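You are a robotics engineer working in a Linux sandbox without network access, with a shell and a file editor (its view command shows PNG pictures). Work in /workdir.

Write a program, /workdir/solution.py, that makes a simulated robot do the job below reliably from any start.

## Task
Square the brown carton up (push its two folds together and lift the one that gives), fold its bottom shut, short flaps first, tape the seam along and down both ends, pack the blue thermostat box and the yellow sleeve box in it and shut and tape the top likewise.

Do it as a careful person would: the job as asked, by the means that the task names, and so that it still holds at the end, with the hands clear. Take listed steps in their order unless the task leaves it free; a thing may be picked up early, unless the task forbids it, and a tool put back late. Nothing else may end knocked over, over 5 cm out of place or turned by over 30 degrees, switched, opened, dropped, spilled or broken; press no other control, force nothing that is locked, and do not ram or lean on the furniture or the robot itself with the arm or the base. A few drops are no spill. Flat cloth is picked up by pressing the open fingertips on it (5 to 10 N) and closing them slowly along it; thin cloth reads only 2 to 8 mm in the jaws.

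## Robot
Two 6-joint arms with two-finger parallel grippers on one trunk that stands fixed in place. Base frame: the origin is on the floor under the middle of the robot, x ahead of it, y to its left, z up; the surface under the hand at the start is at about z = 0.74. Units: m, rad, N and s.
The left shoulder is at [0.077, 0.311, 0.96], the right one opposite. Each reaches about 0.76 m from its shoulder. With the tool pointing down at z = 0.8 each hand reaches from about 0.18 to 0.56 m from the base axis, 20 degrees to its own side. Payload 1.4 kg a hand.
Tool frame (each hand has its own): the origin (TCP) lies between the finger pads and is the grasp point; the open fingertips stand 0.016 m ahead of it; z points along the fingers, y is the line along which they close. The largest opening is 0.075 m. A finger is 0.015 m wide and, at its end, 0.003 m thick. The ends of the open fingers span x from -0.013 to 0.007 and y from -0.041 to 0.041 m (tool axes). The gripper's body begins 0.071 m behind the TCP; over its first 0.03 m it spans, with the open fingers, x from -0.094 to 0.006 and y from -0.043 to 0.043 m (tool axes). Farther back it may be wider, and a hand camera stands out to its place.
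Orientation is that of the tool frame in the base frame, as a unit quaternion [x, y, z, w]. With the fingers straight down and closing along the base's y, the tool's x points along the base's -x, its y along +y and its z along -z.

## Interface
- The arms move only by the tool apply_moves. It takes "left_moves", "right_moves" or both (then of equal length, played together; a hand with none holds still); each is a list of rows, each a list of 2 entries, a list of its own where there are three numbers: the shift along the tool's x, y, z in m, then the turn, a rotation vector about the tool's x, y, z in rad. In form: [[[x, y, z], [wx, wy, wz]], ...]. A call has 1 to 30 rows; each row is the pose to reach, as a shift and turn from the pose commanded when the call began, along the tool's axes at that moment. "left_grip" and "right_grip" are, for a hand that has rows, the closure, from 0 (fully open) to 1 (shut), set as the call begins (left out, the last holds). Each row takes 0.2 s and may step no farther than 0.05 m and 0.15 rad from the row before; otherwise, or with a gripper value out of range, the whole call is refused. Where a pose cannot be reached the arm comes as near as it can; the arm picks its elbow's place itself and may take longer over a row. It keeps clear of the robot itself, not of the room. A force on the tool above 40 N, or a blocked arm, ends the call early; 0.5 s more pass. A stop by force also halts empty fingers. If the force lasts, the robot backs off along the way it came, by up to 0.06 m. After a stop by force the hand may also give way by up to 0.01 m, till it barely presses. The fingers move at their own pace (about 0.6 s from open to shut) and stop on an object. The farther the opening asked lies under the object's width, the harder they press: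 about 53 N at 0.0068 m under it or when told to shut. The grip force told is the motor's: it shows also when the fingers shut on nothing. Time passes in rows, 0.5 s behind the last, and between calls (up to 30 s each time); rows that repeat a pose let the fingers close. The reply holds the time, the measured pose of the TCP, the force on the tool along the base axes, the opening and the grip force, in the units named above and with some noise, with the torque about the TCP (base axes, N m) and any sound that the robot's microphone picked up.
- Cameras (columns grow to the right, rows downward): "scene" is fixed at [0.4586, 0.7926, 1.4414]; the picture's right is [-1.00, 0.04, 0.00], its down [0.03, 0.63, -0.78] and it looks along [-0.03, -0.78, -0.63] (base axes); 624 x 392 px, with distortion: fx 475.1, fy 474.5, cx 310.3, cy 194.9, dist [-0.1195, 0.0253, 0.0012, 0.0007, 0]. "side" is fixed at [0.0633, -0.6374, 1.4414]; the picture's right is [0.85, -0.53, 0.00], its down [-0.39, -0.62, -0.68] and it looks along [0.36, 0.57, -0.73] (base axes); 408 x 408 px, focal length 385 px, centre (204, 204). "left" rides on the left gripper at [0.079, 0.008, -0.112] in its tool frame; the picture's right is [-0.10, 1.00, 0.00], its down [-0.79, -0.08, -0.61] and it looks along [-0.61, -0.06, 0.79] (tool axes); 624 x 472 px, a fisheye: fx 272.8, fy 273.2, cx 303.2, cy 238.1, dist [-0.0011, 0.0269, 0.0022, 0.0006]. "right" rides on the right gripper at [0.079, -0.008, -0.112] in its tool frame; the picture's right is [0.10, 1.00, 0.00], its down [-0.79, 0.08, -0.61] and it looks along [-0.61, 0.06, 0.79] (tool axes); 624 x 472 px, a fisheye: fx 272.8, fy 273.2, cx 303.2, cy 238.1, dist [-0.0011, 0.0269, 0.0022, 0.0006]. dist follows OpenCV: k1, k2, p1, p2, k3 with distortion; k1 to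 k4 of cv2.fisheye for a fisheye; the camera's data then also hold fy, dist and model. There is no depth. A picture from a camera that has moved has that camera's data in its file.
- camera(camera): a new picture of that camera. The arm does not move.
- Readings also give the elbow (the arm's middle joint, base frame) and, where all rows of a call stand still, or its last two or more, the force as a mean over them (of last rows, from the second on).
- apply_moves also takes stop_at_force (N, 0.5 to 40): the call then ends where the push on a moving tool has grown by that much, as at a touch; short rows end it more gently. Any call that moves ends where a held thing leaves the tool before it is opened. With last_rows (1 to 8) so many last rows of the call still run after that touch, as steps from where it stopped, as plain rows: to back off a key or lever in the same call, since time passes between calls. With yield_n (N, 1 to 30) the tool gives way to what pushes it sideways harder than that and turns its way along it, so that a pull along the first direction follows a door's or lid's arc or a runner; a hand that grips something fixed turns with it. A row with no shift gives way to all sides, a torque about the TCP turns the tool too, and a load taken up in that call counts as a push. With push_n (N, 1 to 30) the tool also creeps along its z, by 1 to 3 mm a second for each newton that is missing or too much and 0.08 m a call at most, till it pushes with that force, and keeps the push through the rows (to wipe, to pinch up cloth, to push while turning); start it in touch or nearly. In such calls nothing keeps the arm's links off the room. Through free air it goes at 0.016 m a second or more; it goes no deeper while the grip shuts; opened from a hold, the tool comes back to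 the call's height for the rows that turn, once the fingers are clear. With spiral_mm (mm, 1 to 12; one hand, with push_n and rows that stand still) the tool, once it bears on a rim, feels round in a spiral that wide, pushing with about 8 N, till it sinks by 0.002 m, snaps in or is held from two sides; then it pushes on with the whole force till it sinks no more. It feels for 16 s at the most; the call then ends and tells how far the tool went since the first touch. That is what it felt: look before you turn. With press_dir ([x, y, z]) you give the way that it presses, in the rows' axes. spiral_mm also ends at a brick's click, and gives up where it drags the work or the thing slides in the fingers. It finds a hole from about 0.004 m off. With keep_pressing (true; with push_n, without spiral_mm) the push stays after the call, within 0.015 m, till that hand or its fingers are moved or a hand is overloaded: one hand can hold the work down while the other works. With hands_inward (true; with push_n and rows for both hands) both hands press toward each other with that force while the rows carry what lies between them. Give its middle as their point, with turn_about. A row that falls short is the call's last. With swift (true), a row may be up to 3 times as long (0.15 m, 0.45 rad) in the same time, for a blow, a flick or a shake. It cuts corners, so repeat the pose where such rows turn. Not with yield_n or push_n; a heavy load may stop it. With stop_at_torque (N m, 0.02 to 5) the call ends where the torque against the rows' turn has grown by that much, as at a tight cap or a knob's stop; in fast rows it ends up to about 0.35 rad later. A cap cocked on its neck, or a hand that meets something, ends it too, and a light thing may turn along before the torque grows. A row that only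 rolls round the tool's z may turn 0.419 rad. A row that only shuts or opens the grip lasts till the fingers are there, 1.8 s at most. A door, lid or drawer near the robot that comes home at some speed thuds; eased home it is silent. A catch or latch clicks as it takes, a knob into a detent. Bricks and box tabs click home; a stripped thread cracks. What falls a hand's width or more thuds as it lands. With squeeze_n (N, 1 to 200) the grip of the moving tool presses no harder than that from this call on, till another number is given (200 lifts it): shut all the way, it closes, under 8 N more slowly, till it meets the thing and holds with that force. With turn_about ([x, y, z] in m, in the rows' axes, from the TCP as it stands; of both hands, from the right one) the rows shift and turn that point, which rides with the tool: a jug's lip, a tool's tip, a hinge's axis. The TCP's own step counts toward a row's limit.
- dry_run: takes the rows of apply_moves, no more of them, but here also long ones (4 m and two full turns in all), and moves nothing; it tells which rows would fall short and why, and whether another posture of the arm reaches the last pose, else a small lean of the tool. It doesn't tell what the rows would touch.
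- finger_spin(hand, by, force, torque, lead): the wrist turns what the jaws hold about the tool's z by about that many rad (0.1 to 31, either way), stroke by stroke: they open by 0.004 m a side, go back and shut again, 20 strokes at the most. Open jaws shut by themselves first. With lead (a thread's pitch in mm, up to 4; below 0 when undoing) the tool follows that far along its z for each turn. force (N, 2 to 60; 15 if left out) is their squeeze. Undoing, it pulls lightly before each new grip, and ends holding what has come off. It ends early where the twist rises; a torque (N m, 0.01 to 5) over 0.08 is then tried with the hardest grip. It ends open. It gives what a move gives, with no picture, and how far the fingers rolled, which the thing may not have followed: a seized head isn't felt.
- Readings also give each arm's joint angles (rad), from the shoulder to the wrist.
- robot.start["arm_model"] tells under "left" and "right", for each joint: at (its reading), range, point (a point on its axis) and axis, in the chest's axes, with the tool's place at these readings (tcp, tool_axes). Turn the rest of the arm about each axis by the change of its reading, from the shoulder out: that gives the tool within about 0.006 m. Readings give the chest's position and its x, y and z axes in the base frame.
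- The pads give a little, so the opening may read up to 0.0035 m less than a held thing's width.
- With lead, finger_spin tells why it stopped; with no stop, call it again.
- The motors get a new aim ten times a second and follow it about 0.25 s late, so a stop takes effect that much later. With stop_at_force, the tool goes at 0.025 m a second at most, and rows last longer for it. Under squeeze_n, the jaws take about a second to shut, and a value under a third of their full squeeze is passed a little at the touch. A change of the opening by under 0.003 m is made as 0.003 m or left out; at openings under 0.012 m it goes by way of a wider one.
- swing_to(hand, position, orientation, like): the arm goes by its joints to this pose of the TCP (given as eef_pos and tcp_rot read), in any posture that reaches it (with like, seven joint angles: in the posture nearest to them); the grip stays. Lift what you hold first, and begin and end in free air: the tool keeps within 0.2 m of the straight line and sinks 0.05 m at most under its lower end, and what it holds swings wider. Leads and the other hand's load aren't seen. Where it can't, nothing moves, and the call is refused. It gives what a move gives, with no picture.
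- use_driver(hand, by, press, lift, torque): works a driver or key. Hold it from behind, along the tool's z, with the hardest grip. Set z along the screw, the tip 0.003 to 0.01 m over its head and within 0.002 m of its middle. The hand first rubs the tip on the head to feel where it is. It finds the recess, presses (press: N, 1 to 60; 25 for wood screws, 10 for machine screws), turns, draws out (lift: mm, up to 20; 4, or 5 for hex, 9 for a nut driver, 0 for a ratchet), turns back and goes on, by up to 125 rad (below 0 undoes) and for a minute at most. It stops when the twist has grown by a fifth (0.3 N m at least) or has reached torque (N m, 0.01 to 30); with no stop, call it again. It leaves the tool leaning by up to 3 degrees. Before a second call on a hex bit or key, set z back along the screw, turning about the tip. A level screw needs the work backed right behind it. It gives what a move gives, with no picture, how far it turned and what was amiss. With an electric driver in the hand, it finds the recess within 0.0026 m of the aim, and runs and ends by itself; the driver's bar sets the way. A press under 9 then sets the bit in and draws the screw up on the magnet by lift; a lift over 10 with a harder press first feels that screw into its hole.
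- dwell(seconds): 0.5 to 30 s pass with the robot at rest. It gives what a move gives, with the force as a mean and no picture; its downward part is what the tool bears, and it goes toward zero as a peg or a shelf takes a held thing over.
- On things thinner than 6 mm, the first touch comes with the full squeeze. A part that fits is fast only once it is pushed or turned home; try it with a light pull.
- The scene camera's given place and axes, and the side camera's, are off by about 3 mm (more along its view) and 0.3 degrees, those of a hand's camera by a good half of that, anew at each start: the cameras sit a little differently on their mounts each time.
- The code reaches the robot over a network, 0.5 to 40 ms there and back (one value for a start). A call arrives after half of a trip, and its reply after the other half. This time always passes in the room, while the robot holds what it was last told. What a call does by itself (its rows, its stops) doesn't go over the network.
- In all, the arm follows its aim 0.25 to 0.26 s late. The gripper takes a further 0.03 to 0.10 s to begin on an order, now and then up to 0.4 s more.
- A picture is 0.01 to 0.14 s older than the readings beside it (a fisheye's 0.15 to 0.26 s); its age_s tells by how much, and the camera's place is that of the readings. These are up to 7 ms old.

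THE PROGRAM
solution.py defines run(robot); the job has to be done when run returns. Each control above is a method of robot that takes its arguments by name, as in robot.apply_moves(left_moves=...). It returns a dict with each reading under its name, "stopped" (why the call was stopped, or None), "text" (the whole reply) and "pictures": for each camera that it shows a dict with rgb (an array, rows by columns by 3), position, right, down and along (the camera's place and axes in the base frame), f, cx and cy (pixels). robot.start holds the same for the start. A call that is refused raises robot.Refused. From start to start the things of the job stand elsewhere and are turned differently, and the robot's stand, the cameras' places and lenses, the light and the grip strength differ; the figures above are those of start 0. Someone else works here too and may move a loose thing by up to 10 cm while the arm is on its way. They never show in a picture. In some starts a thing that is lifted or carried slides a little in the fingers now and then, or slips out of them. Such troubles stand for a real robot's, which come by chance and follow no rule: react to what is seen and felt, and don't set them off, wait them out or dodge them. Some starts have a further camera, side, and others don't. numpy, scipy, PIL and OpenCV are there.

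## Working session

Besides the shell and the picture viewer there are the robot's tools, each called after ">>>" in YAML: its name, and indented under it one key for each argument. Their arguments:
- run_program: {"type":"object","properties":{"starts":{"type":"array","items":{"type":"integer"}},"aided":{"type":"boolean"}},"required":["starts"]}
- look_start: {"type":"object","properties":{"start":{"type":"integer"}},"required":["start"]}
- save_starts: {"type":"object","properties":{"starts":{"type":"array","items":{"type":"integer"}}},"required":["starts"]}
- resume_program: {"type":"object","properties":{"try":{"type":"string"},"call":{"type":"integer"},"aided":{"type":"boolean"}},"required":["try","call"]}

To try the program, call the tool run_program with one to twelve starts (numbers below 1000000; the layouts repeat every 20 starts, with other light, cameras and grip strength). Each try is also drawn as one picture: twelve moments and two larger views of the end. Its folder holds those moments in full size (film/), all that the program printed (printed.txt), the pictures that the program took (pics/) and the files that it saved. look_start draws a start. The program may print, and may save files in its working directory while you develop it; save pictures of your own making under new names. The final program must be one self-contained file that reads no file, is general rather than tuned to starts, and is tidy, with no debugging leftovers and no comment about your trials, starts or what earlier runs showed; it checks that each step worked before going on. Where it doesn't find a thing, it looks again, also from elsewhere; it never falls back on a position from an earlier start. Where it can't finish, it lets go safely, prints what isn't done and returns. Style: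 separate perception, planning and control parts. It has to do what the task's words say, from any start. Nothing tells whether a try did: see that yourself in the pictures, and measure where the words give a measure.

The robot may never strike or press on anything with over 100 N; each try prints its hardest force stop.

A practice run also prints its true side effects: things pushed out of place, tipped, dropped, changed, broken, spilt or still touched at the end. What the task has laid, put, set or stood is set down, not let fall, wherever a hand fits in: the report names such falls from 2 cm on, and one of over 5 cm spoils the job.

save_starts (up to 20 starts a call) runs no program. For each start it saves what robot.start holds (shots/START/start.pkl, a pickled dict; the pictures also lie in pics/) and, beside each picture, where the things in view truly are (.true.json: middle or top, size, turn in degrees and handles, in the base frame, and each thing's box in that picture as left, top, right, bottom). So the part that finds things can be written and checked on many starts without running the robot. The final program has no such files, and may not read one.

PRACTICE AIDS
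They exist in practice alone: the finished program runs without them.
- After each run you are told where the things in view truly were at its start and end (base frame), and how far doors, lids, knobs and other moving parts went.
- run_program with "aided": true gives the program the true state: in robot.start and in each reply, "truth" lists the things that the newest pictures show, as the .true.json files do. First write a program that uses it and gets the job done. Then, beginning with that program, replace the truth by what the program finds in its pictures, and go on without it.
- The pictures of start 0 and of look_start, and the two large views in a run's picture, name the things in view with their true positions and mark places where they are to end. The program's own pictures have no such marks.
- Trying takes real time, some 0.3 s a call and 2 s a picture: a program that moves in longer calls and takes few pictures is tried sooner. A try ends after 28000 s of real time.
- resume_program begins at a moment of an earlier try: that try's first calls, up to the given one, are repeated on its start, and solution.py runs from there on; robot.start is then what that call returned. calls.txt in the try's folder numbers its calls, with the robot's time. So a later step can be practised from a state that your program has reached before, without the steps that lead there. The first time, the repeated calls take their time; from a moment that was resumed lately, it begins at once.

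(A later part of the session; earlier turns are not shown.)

>>> run_program:
  starts: [6016,6001,6002,6003,6005,6009,6011,6012,6013,6019]
  aided: true

```text
start 6016: the program ran to its end; ended at 1187 s after 702 calls; force stops 0; side effects: none; picture: runs/129_start6016/film.png
truly, at the start (base frame, m): brown carton middle [0.423, -0.257, 0.742], turned -121.0 degrees; blue thermostat box middle [0.394, -0.022, 0.76], turned 124.0 degrees; brown carton inside top [0.385, -0.233, 0.818], turned -121.0 degrees; yellow sleeve box middle [0.606, 0.042, 0.76], turned -168.0 degrees; brown carton back bottom flap middle [0.27, -0.339, 0.751], turned to 0.0 degrees (shut 90.0, open 0.0); brown carton right bottom flap middle [0.257, -0.366, 0.744], turned to -0.0 degrees (shut 90.0, open 0.0); brown carton back wall middle [0.346, -0.385, 0.751], turned to 178.0 degrees (shut 90.0, open 0.0); brown carton front bottom flap middle [0.347, -0.21, 0.742], turned to 0.0 degrees (shut 90.0, open 0.0); brown carton left bottom flap middle [0.366, -0.187, 0.748], turned to 0.0 degrees (shut 90.0, open 0.0); brown carton right wall middle [0.33, -0.411, 0.744], turned to 2.0 degrees (shut 90.0, open 0.0); brown carton left wall middle [0.439, -0.231, 0.748], turned to 2.0 degrees (shut 90.0, open 0.0); brown carton back top flap middle [0.421, -0.431, 0.751], turned to 0.0 degrees (shut 90.0, open 0.0); brown carton right top flap middle [0.402, -0.455, 0.744], turned to -0.0 degrees (shut 90.0, open 0.0); brown carton front top flap middle [0.499, -0.303, 0.742], turned to 0.0 degrees (shut 90.0, open 0.0); brown carton left top flap middle [0.512, -0.275, 0.748], turned to 0.0 degrees (shut 90.0, open 0.0)
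truly, at the end (base frame, m): brown carton middle [0.453, -0.058, 0.792], turned -58.0 degrees; yellow sleeve box middle [0.392, -0.102, 0.807], turned 123.0 degrees; brown carton back top flap middle [0.349, -0.125, 0.867], turned to 51.7 degrees (shut 90.0, open 0.0); brown carton right top flap middle [0.424, -0.158, 0.841], turned to 87.4 degrees (shut 90.0, open 0.0); brown carton right wall middle [0.445, -0.19, 0.792], turned to 89.5 degrees (shut 90.0, open 0.0); brown carton back wall middle [0.323, -0.141, 0.792], turned to 90.5 degrees (shut 90.0, open 0.0); brown carton back bottom flap middle [0.355, -0.121, 0.742], turned to 90.0 degrees (shut 90.0, open 0.0); brown carton front top flap middle [0.427, -0.074, 0.867], turned to 51.7 degrees (shut 90.0, open 0.0)
truly, parts that move: brown carton back bottom flap turns from 90 (shut) to 0 (open) degrees: 0 at the start, -23.7 to 90.3 on the way, 90 at the end; brown carton right bottom flap turns from 90 (shut) to 0 (open) degrees: -0 at the start, -0 to 99.1 on the way, 89.7 at the end; brown carton back wall turns from 90 (shut) to 0 (open) degrees: 178 at the start, 48.1 to 178 on the way, 90.5 at the end; brown carton front bottom flap turns from 90 (shut) to 0 (open) degrees: 0 at the start, -1.5 to 90.3 on the way, 90 at the end; brown carton left bottom flap turns from 90 (shut) to 0 (open) degrees: 0 at the start, 0 to 103.4 on the way, 89.7 at the end; brown carton right wall turns from 90 (shut) to 0 (open) degrees: 2 at the start, 2 to 131.9 on the way, 89.5 at the end; brown carton left wall turns from 90 (shut) to 0 (open) degrees: 2 at the start, 2 to 131.9 on the way, 89.5 at the end; brown carton back top flap turns from 90 (shut) to 0 (open) degrees: 0 at the start, 0 to 90.1 on the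 way, 51.7 at the end
Trying again: injected slip.
Trying again: injected slip.
Trying again: the tape gun is not to be seen.
Trying again: the tape gun does not stay in its place.
Trying again: the arms have no room to reach the tape gun.
Trying again: the arms have no room to reach the tape gun.
Trying again: the arms have no room to reach the tape gun.
Trying again: the arms have no room to reach the tape gun.
failed in tape_seam Trouble('the arms have no room to reach the tape gun')

start 6001: the program ran to its end; ended at 772 s after 473 calls; force stops 0; side effects: none; picture: runs/129_start6001/film.png
truly, at the start (base frame, m): brown carton middle [0.388, -0.181, 0.742], turned -112.0 degrees; blue thermostat box middle [0.28, 0.009, 0.76], turned 9.0 degrees; brown carton inside top [0.347, -0.165, 0.818], turned -112.0 degrees; yellow sleeve box middle [0.542, 0.053, 0.76], turned -23.0 degrees; brown carton back wall middle [0.333, -0.32, 0.751], turned to 178.0 degrees (shut 90.0, open 0.0); brown carton back top flap middle [0.415, -0.353, 0.751], turned to 0.0 degrees (shut 90.0, open 0.0); brown carton back bottom flap middle [0.25, -0.288, 0.751], turned to 0.0 degrees (shut 90.0, open 0.0); brown carton left wall middle [0.399, -0.153, 0.748], turned to 2.0 degrees (shut 90.0, open 0.0); brown carton front top flap middle [0.471, -0.214, 0.742], turned to 0.0 degrees (shut 90.0, open 0.0); brown carton front bottom flap middle [0.306, -0.148, 0.742], turned to 0.0 degrees (shut 90.0, open 0.0); brown carton left top flap middle [0.478, -0.184, 0.748], turned to 0.0 degrees (shut 90.0, open 0.0); brown carton left bottom flap middle [0.32, -0.122, 0.748], turned to 0.0 degrees (shut 90.0, open 0.0); leaflet middle [0.713, -0.307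, 0.873], turned -95.0 degrees; red tape gun middle [0.436, -0.62, 0.769], turned -1.0 degrees
truly, at the end (base frame, m): brown carton middle [0.492, -0.164, 0.792], turned -83.0 degrees; yellow sleeve box middle [0.415, -0.17, 0.807], turned -81.0 degrees; brown carton right top flap middle [0.425, -0.242, 0.842], turned to 86.2 degrees (shut 90.0, open 0.0); brown carton right wall middle [0.43, -0.28, 0.792], turned to 89.6 degrees (shut 90.0, open 0.0); brown carton back top flap middle [0.364, -0.181, 0.873], turned to 39.1 degrees (shut 90.0, open 0.0); brown carton back wall middle [0.34, -0.184, 0.792], turned to 90.4 degrees (shut 90.0, open 0.0); brown carton right bottom flap middle [0.425, -0.242, 0.745], turned to 89.7 degrees (shut 90.0, open 0.0); brown carton front top flap middle [0.469, -0.167, 0.873], turned to 38.6 degrees (shut 90.0, open 0.0); brown carton left top flap middle [0.408, -0.106, 0.842], turned to 86.1 degrees (shut 90.0, open 0.0); brown carton front bottom flap middle [0.455, -0.169, 0.742], turned to 90.0 degrees (shut 90.0, open 0.0)
truly, parts that move: brown carton back wall turns from 90 (shut) to 0 (open) degrees: 178 at the start, 49 to 178 on the way, 90.4 at the end; brown carton back top flap turns from 90 (shut) to 0 (open) degrees: 0 at the start, 0 to 80.3 on the way, 39.1 at the end; brown carton back bottom flap turns from 90 (shut) to 0 (open) degrees: 0 at the start, -22.5 to 90.3 on the way, 90 at the end; brown carton left wall turns from 90 (shut) to 0 (open) degrees: 2 at the start, 2 to 131 on the way, 89.6 at the end; brown carton front top flap turns from 90 (shut) to 0 (open) degrees: 0 at the start, -1 to 80.1 on the way, 38.6 at the end; brown carton front bottom flap turns from 90 (shut) to 0 (open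) degrees: 0 at the start, -1.5 to 90.4 on the way, 90 at the end; brown carton left top flap turns from 90 (shut) to 0 (open) degrees: 0 at the start, 0 to 97.9 on the way, 86.1 at the end; brown carton left bottom flap turns from 90 (shut) to 0 (open) degrees: 0 at the start, 0 to 101.1 on the way, 89.7 at the end
Trying again: injected slip.
Trying again: injected slip.
Trying again: the arms have no room to reach the tape gun.
Trying again: the arms have no room to reach the tape gun.
Trying again: the arms have no room to reach the tape gun.
Trying again: the arms have no room to reach the tape gun.
Trying again: the arms have no room to reach the tape gun.
Trying again: the arms have no room to reach the tape gun.
failed in tape_seam Trouble('the arms have no room to reach the tape gun')

start 6002: the program ran to its end; ended at 944 s after 539 calls; force stops 0; side effects: none; picture: runs/129_start6002/film.png
truly, at the start (base frame, m): brown carton middle [0.476, -0.274, 0.742], turned -94.0 degrees; blue thermostat box middle [0.399, -0.067, 0.76], turned 34.0 degrees; brown carton inside top [0.432, -0.271, 0.818], turned -94.0 degrees; yellow sleeve box middle [0.58, 0.017, 0.76], turned 80.0 degrees; brown carton front bottom flap middle [0.387, -0.268, 0.742], turned to 0.0 degrees (shut 90.0, open 0.0); brown carton left bottom flap middle [0.393, -0.239, 0.748], turned to 0.0 degrees (shut 90.0, open 0.0); brown carton back bottom flap middle [0.378, -0.418, 0.751], turned to 0.0 degrees (shut 90.0, open 0.0); brown carton right bottom flap middle [0.38, -0.448, 0.744], turned to -0.0 degrees (shut 90.0, open 0.0); brown carton left wall middle [0.478, -0.244, 0.748], turned to 2.0 degrees (shut 90.0, open 0.0); brown carton back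 wall middle [0.466, -0.424, 0.751], turned to 178.0 degrees (shut 90.0, open 0.0); brown carton left top flap middle [0.563, -0.249, 0.748], turned to 0.0 degrees (shut 90.0, open 0.0); brown carton front top flap middle [0.565, -0.28, 0.742], turned to 0.0 degrees (shut 90.0, open 0.0); brown carton back top flap middle [0.555, -0.429, 0.751], turned to 0.0 degrees (shut 90.0, open 0.0)
truly, at the end (base frame, m): brown carton middle [0.46, -0.074, 0.792], turned -60.0 degrees; brown carton right top flap middle [0.429, -0.172, 0.839], turned to 90.0 degrees (shut 90.0, open 0.0); brown carton right wall middle [0.448, -0.205, 0.792], turned to 89.7 degrees (shut 90.0, open 0.0); brown carton back top flap middle [0.361, -0.133, 0.843], turned to 90.3 degrees (shut 90.0, open 0.0); brown carton back wall middle [0.328, -0.152, 0.792], turned to 90.3 degrees (shut 90.0, open 0.0); red tape gun middle [0.487, -0.681, 0.769], turned 14.0 degrees; brown carton back bottom flap middle [0.361, -0.133, 0.742], turned to 90.0 degrees (shut 90.0, open 0.0); brown carton front top flap middle [0.427, -0.093, 0.843], turned to 90.3 degrees (shut 90.0, open 0.0)
truly, parts that move: brown carton front bottom flap turns from 90 (shut) to 0 (open) degrees: 0 at the start, 0 to 90.2 on the way, 90 at the end; brown carton left bottom flap turns from 90 (shut) to 0 (open) degrees: 0 at the start, 0 to 101.2 on the way, 89.7 at the end; brown carton back bottom flap turns from 90 (shut) to 0 (open) degrees: 0 at the start, -21.3 to 90.2 on the way, 90 at the end; brown carton right bottom flap turns from 90 (shut) to 0 (open) degrees: -0 at the start, -0 to 96.9 on the way, 89.7 at the end; brown carton left wall turns from 90 (shut) to 0 (open) degrees: 2 at the start, 2 to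 131.3 on the way, 89.7 at the end; brown carton back wall turns from 90 (shut) to 0 (open) degrees: 178 at the start, 48.7 to 178 on the way, 90.3 at the end; brown carton left top flap turns from 90 (shut) to 0 (open) degrees: 0 at the start, 0 to 93.5 on the way, 90 at the end; brown carton front top flap turns from 90 (shut) to 0 (open) degrees: 0 at the start, -0.3 to 90.3 on the way, 90.3 at the end
Trying again: injected slip.
Trying again: injected slip.

start 6003: the program ran to its end; ended at 1141 s after 638 calls; force stops 0; side effects: tape gun on the floor; picture: runs/129_start6003/film.png
truly, at the start (base frame, m): brown carton middle [0.402, -0.27, 0.742], turned -87.0 degrees; blue thermostat box middle [0.558, -0.058, 0.76], turned -14.0 degrees; brown carton inside top [0.358, -0.273, 0.818], turned -87.0 degrees; yellow sleeve box middle [0.393, -0.032, 0.76], turned 112.0 degrees; brown carton front bottom flap middle [0.314, -0.275, 0.742], turned to 0.0 degrees (shut 90.0, open 0.0); brown carton back bottom flap middle [0.322, -0.425, 0.751], turned to 0.0 degrees (shut 90.0, open 0.0); brown carton left bottom flap middle [0.316, -0.245, 0.748], turned to 0.0 degrees (shut 90.0, open 0.0); brown carton right bottom flap middle [0.328, -0.455, 0.744], turned to -0.0 degrees (shut 90.0, open 0.0); brown carton back wall middle [0.411, -0.42, 0.751], turned to 178.0 degrees (shut 90.0, open 0.0); brown carton left wall middle [0.401, -0.24, 0.748], turned to 2.0 degrees (shut 90.0, open 0.0); brown carton right wall middle [0.413, -0.45, 0.744], turned to 2.0 degrees (shut 90.0, open 0.0); brown carton left top flap middle [0.486, -0.235, 0.748], turned to 0.0 degrees (shut 90.0, open 0.0); brown carton front top flap middle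 [0.491, -0.265, 0.742], turned to 0.0 degrees (shut 90.0, open 0.0); brown carton back top flap middle [0.5, -0.415, 0.751], turned to 0.0 degrees (shut 90.0, open 0.0)
truly, at the end (base frame, m): brown carton middle [0.348, -0.172, 0.866], turned -49.0 degrees; blue thermostat box middle [0.492, 0.206, 0.76], turned 0.0 degrees; brown carton inside top [0.406, -0.121, 0.911], turned -49.0 degrees; yellow sleeve box middle [0.338, 0.204, 0.76], turned -179.0 degrees; brown carton front bottom flap middle [0.377, -0.147, 0.917], turned to 90.3 degrees (shut 90.0, open 0.0); brown carton right bottom flap middle [0.451, -0.173, 0.913], turned to 90.0 degrees (shut 90.0, open 0.0); brown carton right wall middle [0.476, -0.202, 0.866], turned to 89.6 degrees (shut 90.0, open 0.0); brown carton front top flap middle [0.348, -0.171, 0.778], turned to 0.6 degrees (shut 90.0, open 0.0); brown carton right top flap middle [0.476, -0.201, 0.782], turned to 0.9 degrees (shut 90.0, open 0.0); brown carton back bottom flap middle [0.435, -0.096, 0.917], turned to 90.3 degrees (shut 90.0, open 0.0); brown carton left bottom flap middle [0.361, -0.07, 0.913], turned to 90.0 degrees (shut 90.0, open 0.0)
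truly, parts that move: brown carton front bottom flap turns from 90 (shut) to 0 (open) degrees: 0 at the start, -1.5 to 90.3 on the way, 90.3 at the end; brown carton back bottom flap turns from 90 (shut) to 0 (open) degrees: 0 at the start, -24.1 to 90.3 on the way, 90.3 at the end; brown carton left bottom flap turns from 90 (shut) to 0 (open) degrees: 0 at the start, 0 to 102.6 on the way, 90 at the end; brown carton right bottom flap turns from 90 (shut) to 0 (open) degrees: -0 at the start, -0 to 99.4 on the way, 90 at the end; brown carton back wall turns from 90 (shut) to 0 (open) degrees: 178 at the start, 48 to 178 on the way, 90.4 at the end; brown carton left wall turns from 90 (shut) to 0 (open) degrees: 2 at the start, 2 to 132 on the way, 89.6 at the end; brown carton right wall turns from 90 (shut) to 0 (open) degrees: 2 at the start, 2 to 132 on the way, 89.6 at the end; brown carton left top flap turns from 90 (shut) to 0 (open) degrees: 0 at the start, 0 to 0.2 on the way, 0.1 at the end
Trying again: injected slip.
Trying again: the tape gun is not to be seen.
Trying again: the tape gun is not to be seen.
Trying again: the tape gun is not to be seen.
Trying again: the tape gun is not to be seen.
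Trying again: the tape gun is not to be seen.
Trying again: the tape gun is not to be seen.
failed in tape_seam Trouble('the tape gun is not to be seen')

start 6005: the program ran to its end; ended at 962 s after 553 calls; force stops 0; side effects: none; picture: runs/129_start6005/film.png
truly, at the start (base frame, m): brown carton middle [0.305, -0.254, 0.742], turned -86.0 degrees; blue thermostat box middle [0.45, -0.064, 0.76], turned 109.0 degrees; brown carton inside top [0.261, -0.257, 0.818], turned -86.0 degrees; yellow sleeve box middle [0.444, 0.124, 0.76], turned 3.0 degrees; brown carton left wall middle [0.303, -0.224, 0.748], turned to 2.0 degrees (shut 90.0, open 0.0); brown carton front top flap middle [0.394, -0.247, 0.742], turned to 0.0 degrees (shut 90.0, open 0.0); brown carton left top flap middle [0.388, -0.217, 0.748], turned to 0.0 degrees (shut 90.0, open 0.0); brown carton back wall middle [0.316, -0.403, 0.751], turned to 178.0 degrees (shut 90.0, open 0.0); brown carton back top flap middle [0.405, -0.397, 0.751], turned to 0.0 degrees (shut 90.0, open 0.0); brown carton left bottom flap middle [0.218, -0.23, 0.748], turned to 0.0 degrees (shut 90.0, open 0.0); brown carton front bottom flap middle [0.217, -0.26, 0.742], turned to 0.0 degrees (shut 90.0, open 0.0); brown carton back bottom flap middle [0.228, -0.41, 0.751], turned to 0.0 degrees (shut 90.0, open 0.0); leaflet middle [0.653, -0.277, 0.873], turned -96.0 degrees; red tape gun middle [0.374, -0.629, 0.769], turned 21.0 degrees
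truly, at the end (base frame, m): brown carton middle [0.446, -0.06, 0.792], turned -55.0 degrees; red tape gun middle [0.372, -0.632, 0.769], turned 21.0 degrees; brown carton right top flap middle [0.423, -0.161, 0.839], turned to 90.0 degrees (shut 90.0, open 0.0); brown carton back wall middle [0.321, -0.15, 0.792], turned to 90.4 degrees (shut 90.0, open 0.0); brown carton back top flap middle [0.352, -0.128, 0.843], turned to 90.3 degrees (shut 90.0, open 0.0); brown carton right wall middle [0.445, -0.192, 0.792], turned to 89.6 degrees (shut 90.0, open 0.0); brown carton back bottom flap middle [0.352, -0.128, 0.742], turned to 90.0 degrees (shut 90.0, open 0.0); brown carton front top flap middle [0.415, -0.082, 0.843], turned to 90.3 degrees (shut 90.0, open 0.0)
truly, parts that move: brown carton left wall turns from 90 (shut) to 0 (open) degrees: 2 at the start, 2 to 131.2 on the way, 89.6 at the end; brown carton front top flap turns from 90 (shut) to 0 (open) degrees: 0 at the start, -24.2 to 90.3 on the way, 90.3 at the end; brown carton left top flap turns from 90 (shut) to 0 (open) degrees: 0 at the start, 0 to 97.7 on the way, 90 at the end; brown carton back wall turns from 90 (shut) to 0 (open) degrees: 178 at the start, 48.8 to 178 on the way, 90.4 at the end; brown carton back top flap turns from 90 (shut) to 0 (open) degrees: 0 at the start, 0 to 90.3 on the way, 90.3 at the end; brown carton left bottom flap turns from 90 (shut) to 0 (open) degrees: 0 at the start, 0 to 101.9 on the way, 89.7 at the end; brown carton front bottom flap turns from 90 (shut) to 0 (open) degrees: 0 at the start, -1.5 to 90.4 on the way, 90 at the end; brown carton back bottom flap turns from 90 (shut) to 0 (open) degrees: 0 at the start, -22.7 to 90.3 on the way, 90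 at the end
Trying again: injected slip.
Trying again: the tape gun is not between the fingers.
Trying again: injected slip.

start 6009: the program ran to its end; ended at 1632 s after 1020 calls; force stops 0; side effects: none; picture: runs/129_start6009/film.png
truly, at the start (base frame, m): brown carton middle [0.445, -0.155, 0.742], turned -90.0 degrees; blue thermostat box middle [0.429, 0.009, 0.76], turned -180.0 degrees; brown carton inside top [0.4, -0.155, 0.818], turned -90.0 degrees; yellow sleeve box middle [0.477, 0.167, 0.76], turned 83.0 degrees; brown carton left bottom flap middle [0.36, -0.125, 0.748], turned to 0.0 degrees (shut 90.0, open 0.0); brown carton front bottom flap middle [0.356, -0.155, 0.742], turned to 0.0 degrees (shut 90.0, open 0.0); brown carton left wall middle [0.445, -0.125, 0.748], turned to 2.0 degrees (shut 90.0, open 0.0); brown carton back bottom flap middle [0.356, -0.305, 0.751], turned to 0.0 degrees (shut 90.0, open 0.0); brown carton back wall middle [0.445, -0.305, 0.751], turned to 178.0 degrees (shut 90.0, open 0.0); brown carton right bottom flap middle [0.36, -0.335, 0.744], turned to -0.0 degrees (shut 90.0, open 0.0); brown carton left top flap middle [0.53, -0.125, 0.748], turned to 0.0 degrees (shut 90.0, open 0.0); brown carton front top flap middle [0.534, -0.155, 0.742], turned to 0.0 degrees (shut 90.0, open 0.0); brown carton right wall middle [0.445, -0.335, 0.744], turned to 2.0 degrees (shut 90.0, open 0.0); brown carton back top flap middle [0.534, -0.305, 0.751], turned to 0.0 degrees (shut 90.0, open 0.0); brown carton right top flap middle [0.53, -0.335, 0.744], turned to -0.0 degrees (shut 90.0, open 0.0)
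truly, at the end (base frame, m): brown carton middle [0.45, -0.057, 0.792], turned -53.0 degrees; brown carton back top flap middle [0.351, -0.132, 0.867], turned to 51.6 degrees (shut 90.0, open 0.0); brown carton right top flap middle [0.429, -0.158, 0.841], turned to 87.3 degrees (shut 90.0, open 0.0); brown carton back wall middle [0.327, -0.149, 0.792], turned to 90.4 degrees (shut 90.0, open 0.0); brown carton right wall middle [0.452, -0.189, 0.792], turned to 89.6 degrees (shut 90.0, open 0.0); brown carton back bottom flap middle [0.358, -0.127, 0.742], turned to 90.0 degrees (shut 90.0, open 0.0); brown carton front top flap middle [0.427, -0.074, 0.868], turned to 49.5 degrees (shut 90.0, open 0.0)
truly, parts that move: brown carton left bottom flap turns from 90 (shut) to 0 (open) degrees: 0 at the start, 0 to 101.7 on the way, 89.7 at the end; brown carton front bottom flap turns from 90 (shut) to 0 (open) degrees: 0 at the start, -1.5 to 90.1 on the way, 90 at the end; brown carton left wall turns from 90 (shut) to 0 (open) degrees: 2 at the start, 2 to 132.2 on the way, 89.6 at the end; brown carton back bottom flap turns from 90 (shut) to 0 (open) degrees: 0 at the start, -22 to 90.2 on the way, 90 at the end; brown carton back wall turns from 90 (shut) to 0 (open) degrees: 178 at the start, 47.8 to 178 on the way, 90.4 at the end; brown carton right bottom flap turns from 90 (shut) to 0 (open) degrees: -0 at the start, -0 to 97.4 on the way, 89.7 at the end; brown carton left top flap turns from 90 (shut) to 0 (open) degrees: 0 at the start, 0 to 97.9 on the way, 87.2 at the end; brown carton front top flap turns from 90 (shut) to 0 (open) degrees: 0 at the start, -23.9 to 86.5 on the way, 49.5 at the end
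Trying again: injected slip.
Trying again: a move stopped: stopped in row 6 (left hand): the force on the tool changed by as much as was asked; the commanded pose now lies on the row's line, as far along as the tool got.
Trying again: the arms have no room to take the yellow sleeve box.
Trying again: injected slip.
Trying again: the tape gun cannot be fetched.
Trying again: the tape gun cannot be fetched.
Trying again: the tape gun cannot be fetched.
Trying again: the tape gun cannot be fetched.
Trying again: the tape gun cannot be fetched.
Trying again: the tape gun cannot be fetched.
failed in tape_seam Trouble('the tape gun cannot be fetched')

start 6011: the program ran to its end; ended at 1000 s after 575 calls; force stops 0; side effects: none; picture: runs/129_start6011/film.png
truly, at the start (base frame, m): brown carton middle [0.465, -0.143, 0.742], turned -101.0 degrees; blue thermostat box middle [0.558, 0.046, 0.76], turned -148.0 degrees; brown carton inside top [0.422, -0.134, 0.818], turned -101.0 degrees; yellow sleeve box middle [0.498, 0.218, 0.76], turned 41.0 degrees; red tape gun middle [0.434, -0.591, 0.769], turned 10.0 degrees; brown carton right bottom flap middle [0.348, -0.303, 0.744], turned to -0.0 degrees (shut 90.0, open 0.0); brown carton right wall middle [0.431, -0.32, 0.744], turned to 2.0 degrees (shut 90.0, open 0.0); brown carton back bottom flap middle [0.35, -0.273, 0.751], turned to 0.0 degrees (shut 90.0, open 0.0); brown carton back wall middle [0.437, -0.29, 0.751], turned to 178.0 degrees (shut 90.0, open 0.0); brown carton back top flap middle [0.524, -0.307, 0.751], turned to 0.0 degrees (shut 90.0, open 0.0)
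truly, at the end (base frame, m): brown carton middle [0.411, -0.064, 0.792], turned -36.0 degrees; brown carton back wall middle [0.32, -0.188, 0.792], turned to 90.4 degrees (shut 90.0, open 0.0); brown carton back top flap middle [0.343, -0.158, 0.843], turned to 90.2 degrees (shut 90.0, open 0.0); brown carton right top flap middle [0.42, -0.167, 0.839], turned to 90.0 degrees (shut 90.0, open 0.0); brown carton right wall middle [0.451, -0.19, 0.792], turned to 89.6 degrees (shut 90.0, open 0.0); brown carton left top flap middle [0.31, -0.085, 0.839], turned to 90.0 degrees (shut 90.0, open 0.0); brown carton front top flap middle [0.388, -0.095, 0.843], turned to 90.3 degrees (shut 90.0, open 0.0)
truly, parts that move: brown carton right bottom flap turns from 90 (shut) to 0 (open) degrees: -0 at the start, -0 to 100.1 on the way, 89.7 at the end; brown carton right wall turns from 90 (shut) to 0 (open) degrees: 2 at the start, 2 to 132.4 on the way, 89.6 at the end; brown carton back bottom flap turns from 90 (shut) to 0 (open) degrees: 0 at the start, -25.1 to 90.3 on the way, 90 at the end; brown carton back wall turns from 90 (shut) to 0 (open) degrees: 178 at the start, 47.6 to 178 on the way, 90.4 at the end; brown carton back top flap turns from 90 (shut) to 0 (open) degrees: 0 at the start, 0 to 90.3 on the way, 90.2 at the end; brown carton front bottom flap turns from 90 (shut) to 0 (open) degrees: 0 at the start, 0 to 90.1 on the way, 90 at the end; brown carton left wall turns from 90 (shut) to 0 (open) degrees: 2 at the start, 2 to 132.4 on the way, 89.6 at the end; brown carton front top flap turns from 90 (shut) to 0 (open) degrees: 0 at the start, -0.8 to 90.5 on the way, 90.3 at the end
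Trying again: injected slip.
Trying again: injected slip.
Trying again: the arms have no room to reach the tape gun.
Trying again: the arms have no room to reach the tape gun.
Trying again: the arms have no room to reach the tape gun.
Trying again: the arms have no room to reach the tape gun.
Trying again: the arms have no room to reach the tape gun.
Trying again: the arms have no room to reach the tape gun.
Trying again: the arms have no room to reach the tape gun.
failed in put_gun_back Trouble('the arms have no room to reach the tape gun')

start 6012: the program ran to its end; ended at 1001 s after 571 calls; force stops 0; side effects: none; picture: runs/129_start6012/film.png
truly, at the start (base frame, m): brown carton middle [0.345, -0.226, 0.742], turned -102.0 degrees; blue thermostat box middle [0.278, 0.025, 0.76], turned 143.0 degrees; brown carton inside top [0.301, -0.217, 0.818], turned -102.0 degrees; yellow sleeve box middle [0.502, 0.158, 0.76], turned -85.0 degrees; brown carton back wall middle [0.315, -0.373, 0.751], turned to 178.0 degrees (shut 90.0, open 0.0); brown carton left wall middle [0.351, -0.196, 0.748], turned to 2.0 degrees (shut 90.0, open 0.0); brown carton back bottom flap middle [0.228, -0.355, 0.751], turned to 0.0 degrees (shut 90.0, open 0.0); brown carton front bottom flap middle [0.258, -0.208, 0.742], turned to 0.0 degrees (shut 90.0, open 0.0); brown carton right wall middle [0.309, -0.402, 0.744], turned to 2.0 degrees (shut 90.0, open 0.0); brown carton back top flap middle [0.402, -0.391, 0.751], turned to 0.0 degrees (shut 90.0, open 0.0); brown carton left bottom flap middle [0.268, -0.179, 0.748], turned to 0.0 degrees (shut 90.0, open 0.0); brown carton front top flap middle [0.432, -0.244, 0.742], turned to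 0.0 degrees (shut 90.0, open 0.0); brown carton left top flap middle [0.434, -0.213, 0.748], turned to 0.0 degrees (shut 90.0, open 0.0); brown carton right bottom flap middle [0.226, -0.385, 0.744], turned to -0.0 degrees (shut 90.0, open 0.0); leaflet middle [0.602, -0.258, 0.873], turned -105.0 degrees; red tape gun middle [0.454, -0.584, 0.769], turned -5.0 degrees
truly, at the end (base frame, m): brown carton middle [0.466, -0.065, 0.792], turned -61.0 degrees; red tape gun middle [0.45, -0.586, 0.769], turned -4.0 degrees; brown carton right top flap middle [0.432, -0.163, 0.839], turned to 89.9 degrees (shut 90.0, open 0.0); brown carton right wall middle [0.451, -0.196, 0.792], turned to 89.6 degrees (shut 90.0, open 0.0); brown carton back top flap middle [0.365, -0.122, 0.843], turned to 90.2 degrees (shut 90.0, open 0.0); brown carton back wall middle [0.332, -0.14, 0.792], turned to 90.4 degrees (shut 90.0, open 0.0); brown carton back bottom flap middle [0.365, -0.122, 0.742], turned to 90.0 degrees (shut 90.0, open 0.0)
truly, parts that move: brown carton back wall turns from 90 (shut) to 0 (open) degrees: 178 at the start, 50.1 to 178 on the way, 90.4 at the end; brown carton left wall turns from 90 (shut) to 0 (open) degrees: 2 at the start, 2 to 129.9 on the way, 89.6 at the end; brown carton back bottom flap turns from 90 (shut) to 0 (open) degrees: 0 at the start, -31.8 to 90.3 on the way, 90 at the end; brown carton front bottom flap turns from 90 (shut) to 0 (open) degrees: 0 at the start, -1.5 to 90.3 on the way, 90 at the end; brown carton right wall turns from 90 (shut) to 0 (open) degrees: 2 at the start, 2 to 129.9 on the way, 89.6 at the end; brown carton back top flap turns from 90 (shut) to 0 (open) degrees: 0 at the start, 0 to 90.3 on the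 way, 90.2 at the end; brown carton left bottom flap turns from 90 (shut) to 0 (open) degrees: 0 at the start, 0 to 98.6 on the way, 89.7 at the end; brown carton front top flap turns from 90 (shut) to 0 (open) degrees: 0 at the start, -0.7 to 90.3 on the way, 90.2 at the end
Trying again: injected slip.
Trying again: injected slip.

start 6013: the program ran to its end; ended at 1556 s after 960 calls; force stops 0; side effects: none; picture: runs/129_start6013/film.png
truly, at the start (base frame, m): brown carton middle [0.288, -0.223, 0.742], turned -65.0 degrees; blue thermostat box middle [0.458, -0.011, 0.76], turned -38.0 degrees; brown carton inside top [0.248, -0.242, 0.818], turned -65.0 degrees; yellow sleeve box middle [0.304, 0.138, 0.76], turned -156.0 degrees; brown carton left wall middle [0.275, -0.195, 0.748], turned to 2.0 degrees (shut 90.0, open 0.0); brown carton left bottom flap middle [0.199, -0.232, 0.748], turned to 0.0 degrees (shut 90.0, open 0.0); brown carton front bottom flap middle [0.208, -0.261, 0.742], turned to 0.0 degrees (shut 90.0, open 0.0); brown carton back wall middle [0.353, -0.358, 0.751], turned to 178.0 degrees (shut 90.0, open 0.0); brown carton left top flap middle [0.352, -0.159, 0.748], turned to 0.0 degrees (shut 90.0, open 0.0); brown carton front top flap middle [0.369, -0.184, 0.742], turned to 0.0 degrees (shut 90.0, open 0.0); brown carton back bottom flap middle [0.273, -0.396, 0.751], turned to 0.0 degrees (shut 90.0, open 0.0); brown carton back top flap middle [0.433, -0.32, 0.751], turned to 0.0 degrees (shut 90.0, open 0.0); leaflet middle [0.685, -0.221, 0.873], turned -91.0 degrees; red tape gun middle [0.463, -0.631, 0.769], turned 15.0 degrees
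truly, at the end (base frame, m): brown carton middle [0.339, -0.148, 0.866], turned -51.0 degrees; blue thermostat box middle [0.495, 0.204, 0.76], turned 0.0 degrees; brown carton inside top [0.399, -0.1, 0.911], turned -51.0 degrees; yellow sleeve box middle [0.338, 0.204, 0.76], turned -179.0 degrees; brown carton front bottom flap middle [0.362, -0.129, 0.941], turned to 52.0 degrees (shut 90.0, open 0.0); brown carton right bottom flap middle [0.442, -0.154, 0.915], turned to 87.2 degrees (shut 90.0, open 0.0); brown carton right wall middle [0.466, -0.183, 0.866], turned to 89.7 degrees (shut 90.0, open 0.0); brown carton front top flap middle [0.339, -0.147, 0.778], turned to 1.0 degrees (shut 90.0, open 0.0); brown carton right top flap middle [0.465, -0.183, 0.782], turned to 0.1 degrees (shut 90.0, open 0.0); brown carton back bottom flap middle [0.436, -0.071, 0.941], turned to 51.8 degrees (shut 90.0, open 0.0); brown carton left bottom flap middle [0.356, -0.046, 0.915], turned to 87.2 degrees (shut 90.0, open 0.0)
truly, parts that move: brown carton left wall turns from 90 (shut) to 0 (open) degrees: 2 at the start, 2 to 131.9 on the way, 89.7 at the end; brown carton left bottom flap turns from 90 (shut) to 0 (open) degrees: 0 at the start, 0 to 103.4 on the way, 87.2 at the end; brown carton front bottom flap turns from 90 (shut) to 0 (open) degrees: 0 at the start, -1.5 to 90.1 on the way, 52 at the end; brown carton back wall turns from 90 (shut) to 0 (open) degrees: 178 at the start, 48.1 to 178 on the way, 90.3 at the end; brown carton left top flap turns from 90 (shut) to 0 (open) degrees: 0 at the start, 0 to 0.5 on the way, 0.2 at the end; brown carton front top flap turns from 90 (shut) to 0 (open) degrees: 0 at the start, -0.4 to 3.5 on the way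, 1 at the end; brown carton back bottom flap turns from 90 (shut) to 0 (open) degrees: 0 at the start, -21.5 to 90.2 on the way, 51.8 at the end; brown carton back top flap turns from 90 (shut) to 0 (open) degrees: 0 at the start, 0 to 6.3 on the way, 2.1 at the end
Trying again: injected slip.
Trying again: the tape gun cannot be fetched.
Trying again: the tape gun cannot be fetched.
Trying again: the tape gun cannot be fetched.
Trying again: the tape gun cannot be fetched.
Trying again: the tape gun cannot be fetched.
Trying again: the tape gun cannot be fetched.
failed in tape_seam Trouble('the tape gun cannot be fetched')

start 6019: the program ran to its end; ended at 872 s after 509 calls; force stops 0; side effects: none; picture: runs/129_start6019/film.png
truly, at the start (base frame, m): brown carton middle [0.4, -0.152, 0.742], turned -87.0 degrees; blue thermostat box middle [0.406, 0.105, 0.76], turned -89.0 degrees; brown carton inside top [0.356, -0.154, 0.818], turned -87.0 degrees; yellow sleeve box middle [0.52, 0.207, 0.76], turned -124.0 degrees; brown carton left wall middle [0.399, -0.122, 0.748], turned to 2.0 degrees (shut 90.0, open 0.0); brown carton left bottom flap middle [0.314, -0.127, 0.748], turned to 0.0 degrees (shut 90.0, open 0.0); brown carton front bottom flap middle [0.312, -0.157, 0.742], turned to 0.0 degrees (shut 90.0, open 0.0); brown carton left top flap middle [0.484, -0.118, 0.748], turned to 0.0 degrees (shut 90.0, open 0.0); brown carton front top flap middle [0.489, -0.147, 0.742], turned to 0.0 degrees (shut 90.0, open 0.0); brown carton back wall middle [0.408, -0.302, 0.751], turned to 178.0 degrees (shut 90.0, open 0.0); brown carton back bottom flap middle [0.32, -0.306, 0.751], turned to 0.0 degrees (shut 90.0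, open 0.0); brown carton back top flap middle [0.497, -0.297, 0.751], turned to 0.0 degrees (shut 90.0, open 0.0); leaflet middle [0.773, -0.123, 0.873], turned -98.0 degrees
truly, at the end (base frame, m): brown carton middle [0.444, -0.058, 0.792], turned -54.0 degrees; red tape gun middle [0.514, -0.57, 0.769], turned 17.0 degrees; brown carton right top flap middle [0.422, -0.159, 0.839], turned to 90.0 degrees (shut 90.0, open 0.0); brown carton back wall middle [0.32, -0.149, 0.792], turned to 90.4 degrees (shut 90.0, open 0.0); brown carton back top flap middle [0.351, -0.126, 0.843], turned to 90.3 degrees (shut 90.0, open 0.0); brown carton right wall middle [0.445, -0.19, 0.792], turned to 89.6 degrees (shut 90.0, open 0.0); brown carton back bottom flap middle [0.351, -0.126, 0.742], turned to 90.0 degrees (shut 90.0, open 0.0); brown carton front top flap middle [0.413, -0.08, 0.843], turned to 90.3 degrees (shut 90.0, open 0.0)
truly, parts that move: brown carton left wall turns from 90 (shut) to 0 (open) degrees: 2 at the start, 2 to 132.6 on the way, 89.6 at the end; brown carton left bottom flap turns from 90 (shut) to 0 (open) degrees: 0 at the start, 0 to 102.7 on the way, 89.7 at the end; brown carton front bottom flap turns from 90 (shut) to 0 (open) degrees: 0 at the start, -1.3 to 90.3 on the way, 90 at the end; brown carton left top flap turns from 90 (shut) to 0 (open) degrees: 0 at the start, 0 to 98.2 on the way, 90 at the end; brown carton front top flap turns from 90 (shut) to 0 (open) degrees: 0 at the start, -21.3 to 90.3 on the way, 90.3 at the end; brown carton back wall turns from 90 (shut) to 0 (open) degrees: 178 at the start, 47.4 to 178 on the way, 90.4 at the end; brown carton back bottom flap turns from 90 (shut) to 0 (open) degrees: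 0 at the start, -22.6 to 90.3 on the way, 90 at the end; brown carton back top flap turns from 90 (shut) to 0 (open) degrees: 0 at the start, -1.2 to 90.3 on the way, 90.3 at the end
Trying again: injected slip.
Trying again: injected slip.
```

```bash
cd /workdir && for d in runs/129_*; do echo "${d##*_}"; awk '/INJECT/{print "  " $0; n=0; on=1} on&&/tape g q/{ if(n++<2) print "     " $0}' $d/log.txt | sed -E 's/ +/ /g' | cut -c1-170; done; python3 - <<'E'
import cv2,glob,numpy as np,os
ims=[]
for s in (6016,6001,6003,6009,6011,6013):
    d=f'runs/129_start{s}'
    P=sorted((int(os.path.basename(f).split('_')[0]),os.path.basename(f).split('_')[1][:-4],f) for f in glob.glob(d+'/pics/*.png'))
    a=[p for p in P if p[1]=='scene'][-1]; b=[p for p in P if p[1]=='right'][-2]
    for p in (a,b):
        im=cv2.resize(cv2.imread(p[2]),(390,280),interpolation=cv2.INTER_AREA); cv2.putText(im,f'{s} {p[0]}',(3,16),0,.55,(0,0,255),2); ims.append(im)
cv2.imwrite('v/a.png',np.vstack([np.hstack(ims[i:i+4]) for i in range(0,12,4)]))
E
```

```text
start6001
 !! INJECT gun right [ 0.328 -0.005 1.172]
 # [259] fit40 tape g q=0.86 ri6/7 sc0/0 si0/0 x=0.366 y=0.170 yaw=1 sd14.5 err [74. 46. 0.] yaw 22.4 tilt 0 handle [-111. 43. 0.]
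 # [265] fit41 tape g q=0.93 ri4/4 le38/42 ri58/62 sc10/11 si8/8 x=0.293 y=0.125 yaw=-202 sd2.2 err [1. 1. 0.] yaw -0.5 tilt 0 handle [ 1. -1. 0.]
 !! INJECT gun right [ 0.503 -0.045 0.906]
 # [413] fit65 tape g q=0.94 ri42/45 sc9/10 si8/8 x=0.474 y=0.073 yaw=156 sd4.2 err [-3. 2. 0.] yaw -0.9 tilt 0 handle [-3. 0. 0.]
 # [415] fit66 tape g q=0.93 sc9/10 ri42/45 x=0.474 y=0.074 yaw=156 sd4.4 err [-3. 3. 0.] yaw -1.0 tilt 0 handle [-4. 0. 0.]
start6002
 !! INJECT gun right [ 0.428 -0.714 0.767]
 # [263] fit41 tape g q=1.00 ri47/47 x=0.050 y=-0.018 z=0.046 yaw=0 pitch=-17 roll=181 sd1.5 err [ 1. -2. 1.] yaw 0.5 tilt 5 handle [ 1. -2. 1.]
 # [269] fit42 tape g q=1.00 sc6/6 ri81/81 x=0.490 y=-0.683 yaw=14 sd2.3 err [-0. -2. 0.] yaw 0.4 tilt 0 handle [ 0. -2. 0.]
 !! INJECT gun right [ 0.465 -0.257 1.085]
 # [427] fit68 tape g q=1.00 ri24/24 sc10/10 si6/6 x=0.575 y=-0.472 yaw=62 sd2.9 err [-1. 1. 0.] yaw 0.6 tilt 0 handle [-1. 1. 0.]
 # [442] fit71 tape g q=1.00 sc10/10 ri12/12 x=0.576 y=-0.474 yaw=62 sd3.3 err [ 0. -1. 0.] yaw 0.9 tilt 0 handle [ 1. -1. 0.]
start6003
 !! INJECT gun right [0.291 0.037 1.111]
 # [256] fit40 tape g q=0.00 ri0/27 sc0/14 si0/12 x=0.337 y=0.026 yaw=-41 sd20.0 
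 # [264] fit41 tape g q=0.14 ri0/17 le5/17 sc0/0 si0/1 x=0.180 y=0.100 yaw=-92 sd6.0 
start6005
 !! INJECT gun right [ 0.403 -0.253 1.186]
 # [248] fit38 tape g q=0.75 ri34/47 sc4/4 si1/1 x=0.388 y=-0.390 yaw=104 sd3.3 err [-44. 171. 2.] yaw 1.1 tilt 176 handle [-0. -9. 8.]
 # [370] fit58 tape g q=1.00 sc1/1 ri0/0 x=0.391 y=-0.389 yaw=104 sd19.6 err [-41. 172. 2.] yaw 1.4 tilt 176 handle [ 3. -8. 8.]
 !! INJECT gun right [ 0.333 -0.549 0.803]
 # [455] fit73 tape g q=0.93 ri39/45 sc21/21 si16/16 x=0.244 y=-0.576 yaw=197 sd3.0 err [3. 2. 2.] yaw 0.5 tilt 175 handle [-7. 35. 8.]
 # [457] fit74 tape g q=0.91 sc21/21 ri39/45 x=0.245 y=-0.577 yaw=197 sd3.1 err [ 4. -0. 2.] yaw 0.4 tilt 176 handle [-6. 32. 8.]
start6009
 !! INJECT gun right [ 0.531 -0.305 1.087]
 # [245] fit40 tape g q=0.92 ri38/41 sc33/35 si1/2 x=0.655 y=-0.484 yaw=104 sd2.9 err [-1. -2. 0.] yaw -1.2 tilt 0 handle [-2. -2. 0.]
 # [247] fit41 tape g q=0.93 sc33/35 ri38/41 x=0.655 y=-0.484 yaw=104 sd3.0 err [-1. -2. 0.] yaw -1.3 tilt 0 handle [-2. -3. 0.]
 !! INJECT gun right [ 0.488 -0.222 1.05 ]
 # [537] fit92 tape g q=0.06 ri1/42 sc5/30 si0/24 x=0.703 y=-0.259 yaw=82 sd13.9 err [ 12. 156. -20.] yaw -42.1 tilt 90 handle [-37. 139. -3.]
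 # [544] fit93 tape g q=0.79 ri7/8 le6/12 ri24/27 sc26/28 si2/7 x=0.687 y=-0.416 yaw=125 sd2.8 err [ -4. -1. -20.] yaw 0.7 tilt 90 handle [11. 9. -3.]
start6011
 !! INJECT gun right [ 0.407 -0.633 0.777]
 # [217] fit34 tape g q=0.93 ri52/56 x=-0.033 y=0.017 z=0.067 yaw=180 pitch=-28 roll=181 sd1.3 err [ 3. -1. -3.] yaw -0.2 tilt 2 handle [ 4. 0. -5.]
 # [223] fit35 tape g q=0.99 sc19/20 ri66/66 x=0.430 y=-0.595 yaw=11 sd3.8 err [0. 1. 0.] yaw 0.2 tilt 0 handle [1. 1. 0.]
 !! INJECT gun right [ 0.429 -0.112 1.075]
 # [459] fit72 tape g q=0.94 ri51/53 sc10/13 si12/12 x=0.607 y=-0.102 yaw=89 sd3.7 err [0. 4. 0.] yaw -0.8 tilt 0 handle [-1. 3. 0.]
 # [470] fit74 tape g q=0.95 sc1/1 le88/93 x=0.605 y=-0.103 yaw=89 sd2.4 err [-2. 3. 0.] yaw -0.7 tilt 0 handle [-4. 3. 0.]
start6012
 !! INJECT gun right [ 0.434 -0.563 1.023]
 # [243] fit40 tape g q=0.96 ri27/29 sc12/12 si4/4 x=0.541 y=-0.708 yaw=3 sd3.6 err [-0. 7. 0.] yaw 0.2 tilt 0 handle [-1. 6. 0.]
 # [245] fit41 tape g q=0.93 sc12/12 ri27/30 x=0.542 y=-0.709 yaw=3 sd3.7 err [1. 6. 0.] yaw -0.1 tilt 0 handle [0. 5. 0.]
 !! INJECT gun right [ 0.503 -0.352 1.042]
 # [462] fit76 tape g q=0.92 ri0/0 sc4/4 si20/22 x=0.569 y=-0.470 yaw=98 sd11.4 err [30. 6. 0.] yaw 3.2 tilt 0 handle [36. 8. 0.]
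 # [469] fit77 tape g q=0.96 ri5/6 le18/18 ri2/2 sc1/1 si21/22 x=0.534 y=-0.472 yaw=95 sd3.4 err [-5. 4. 0.] yaw 0.1 tilt 0 handle [-5. 5. 0.]
start6013
 !! INJECT gun right [ 0.515 -0.284 1.118]
 # [254] fit42 tape g q=0.24 ri0/28 sc0/0 si12/21 x=0.596 y=-0.481 yaw=120 sd18.3 err [-32. 97. -20.] yaw 8.8 tilt 90 handle [ -3. 112. -3.]
 # [260] fit43 tape g q=0.72 ri0/0 le0/0 ri21/25 sc0/0 si5/11 x=0.622 y=-0.573 yaw=112 sd5.8 err [ -6. 5. -20.] yaw 0.6 tilt 90 handle [11. 12. -3.]
start6016
 !! INJECT gun right [ 0.499 -0.226 1.148]
 # [240] fit39 tape g q=0.14 ri0/4 sc0/0 si1/3 x=0.707 y=-0.321 yaw=69 sd19.0 err [ 88. 198. 2.] yaw -83.7 tilt 176 handle [ -4. 162. 8.]
 # [246] fit40 tape g q=0.43 ri0/0 le2/9 ri0/0 sc4/5 si0/0 x=0.801 y=-0.482 yaw=62 sd18.5 err [182. 37. 2.] yaw 89.1 tilt 176 handle [78. 3. 8.]
 !! INJECT gun right [ 0.479 -0.233 1.073]
 # [556] fit94 tape g q=0.14 ri0/0 sc0/6 si3/16 x=0.695 y=-0.324 yaw=69 sd14.0 err [101. 203. 2.] yaw -89.3 tilt 176 handle [ 3. 160. 8.]
 # [563] fit95 tape g q=0.68 ri0/0 le9/15 ri0/0 sc8/8 si11/18 x=0.599 y=-0.522 yaw=-205 sd7.0 err [5. 5. 2.] yaw -2.6 tilt 176 handle [17. 33. 8.]
start6019
 !! INJECT gun right [ 0.446 -0.621 0.829]
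 # [243] fit40 tape g q=0.98 ri35/36 sc16/16 si0/0 x=0.524 y=-0.602 yaw=40 sd3.1 err [1. 3. 0.] yaw 0.4 tilt 0 handle [2. 3. 0.]
 # [245] fit41 tape g q=0.98 sc16/16 ri35/36 x=0.524 y=-0.602 yaw=40 sd3.0 err [1. 3. 0.] yaw 0.3 tilt 0 handle [2. 3. 0.]
 !! INJECT gun right [ 0.438 -0.674 0.78 ]
 # [477] fit77 tape g q=1.00 ri46/46 x=0.044 y=-0.018 z=0.055 yaw=0 pitch=-18 roll=180 sd1.4 err [-0. 2. 7.] yaw 0.4 tilt 3 handle [-0. 2. 6.]
 # [483] fit78 tape g q=1.00 sc16/16 ri83/83 x=0.480 y=-0.623 yaw=35 sd2.4 err [-2. -1. 0.] yaw 0.3 tilt 0 handle [-2. -1. 0.]
```

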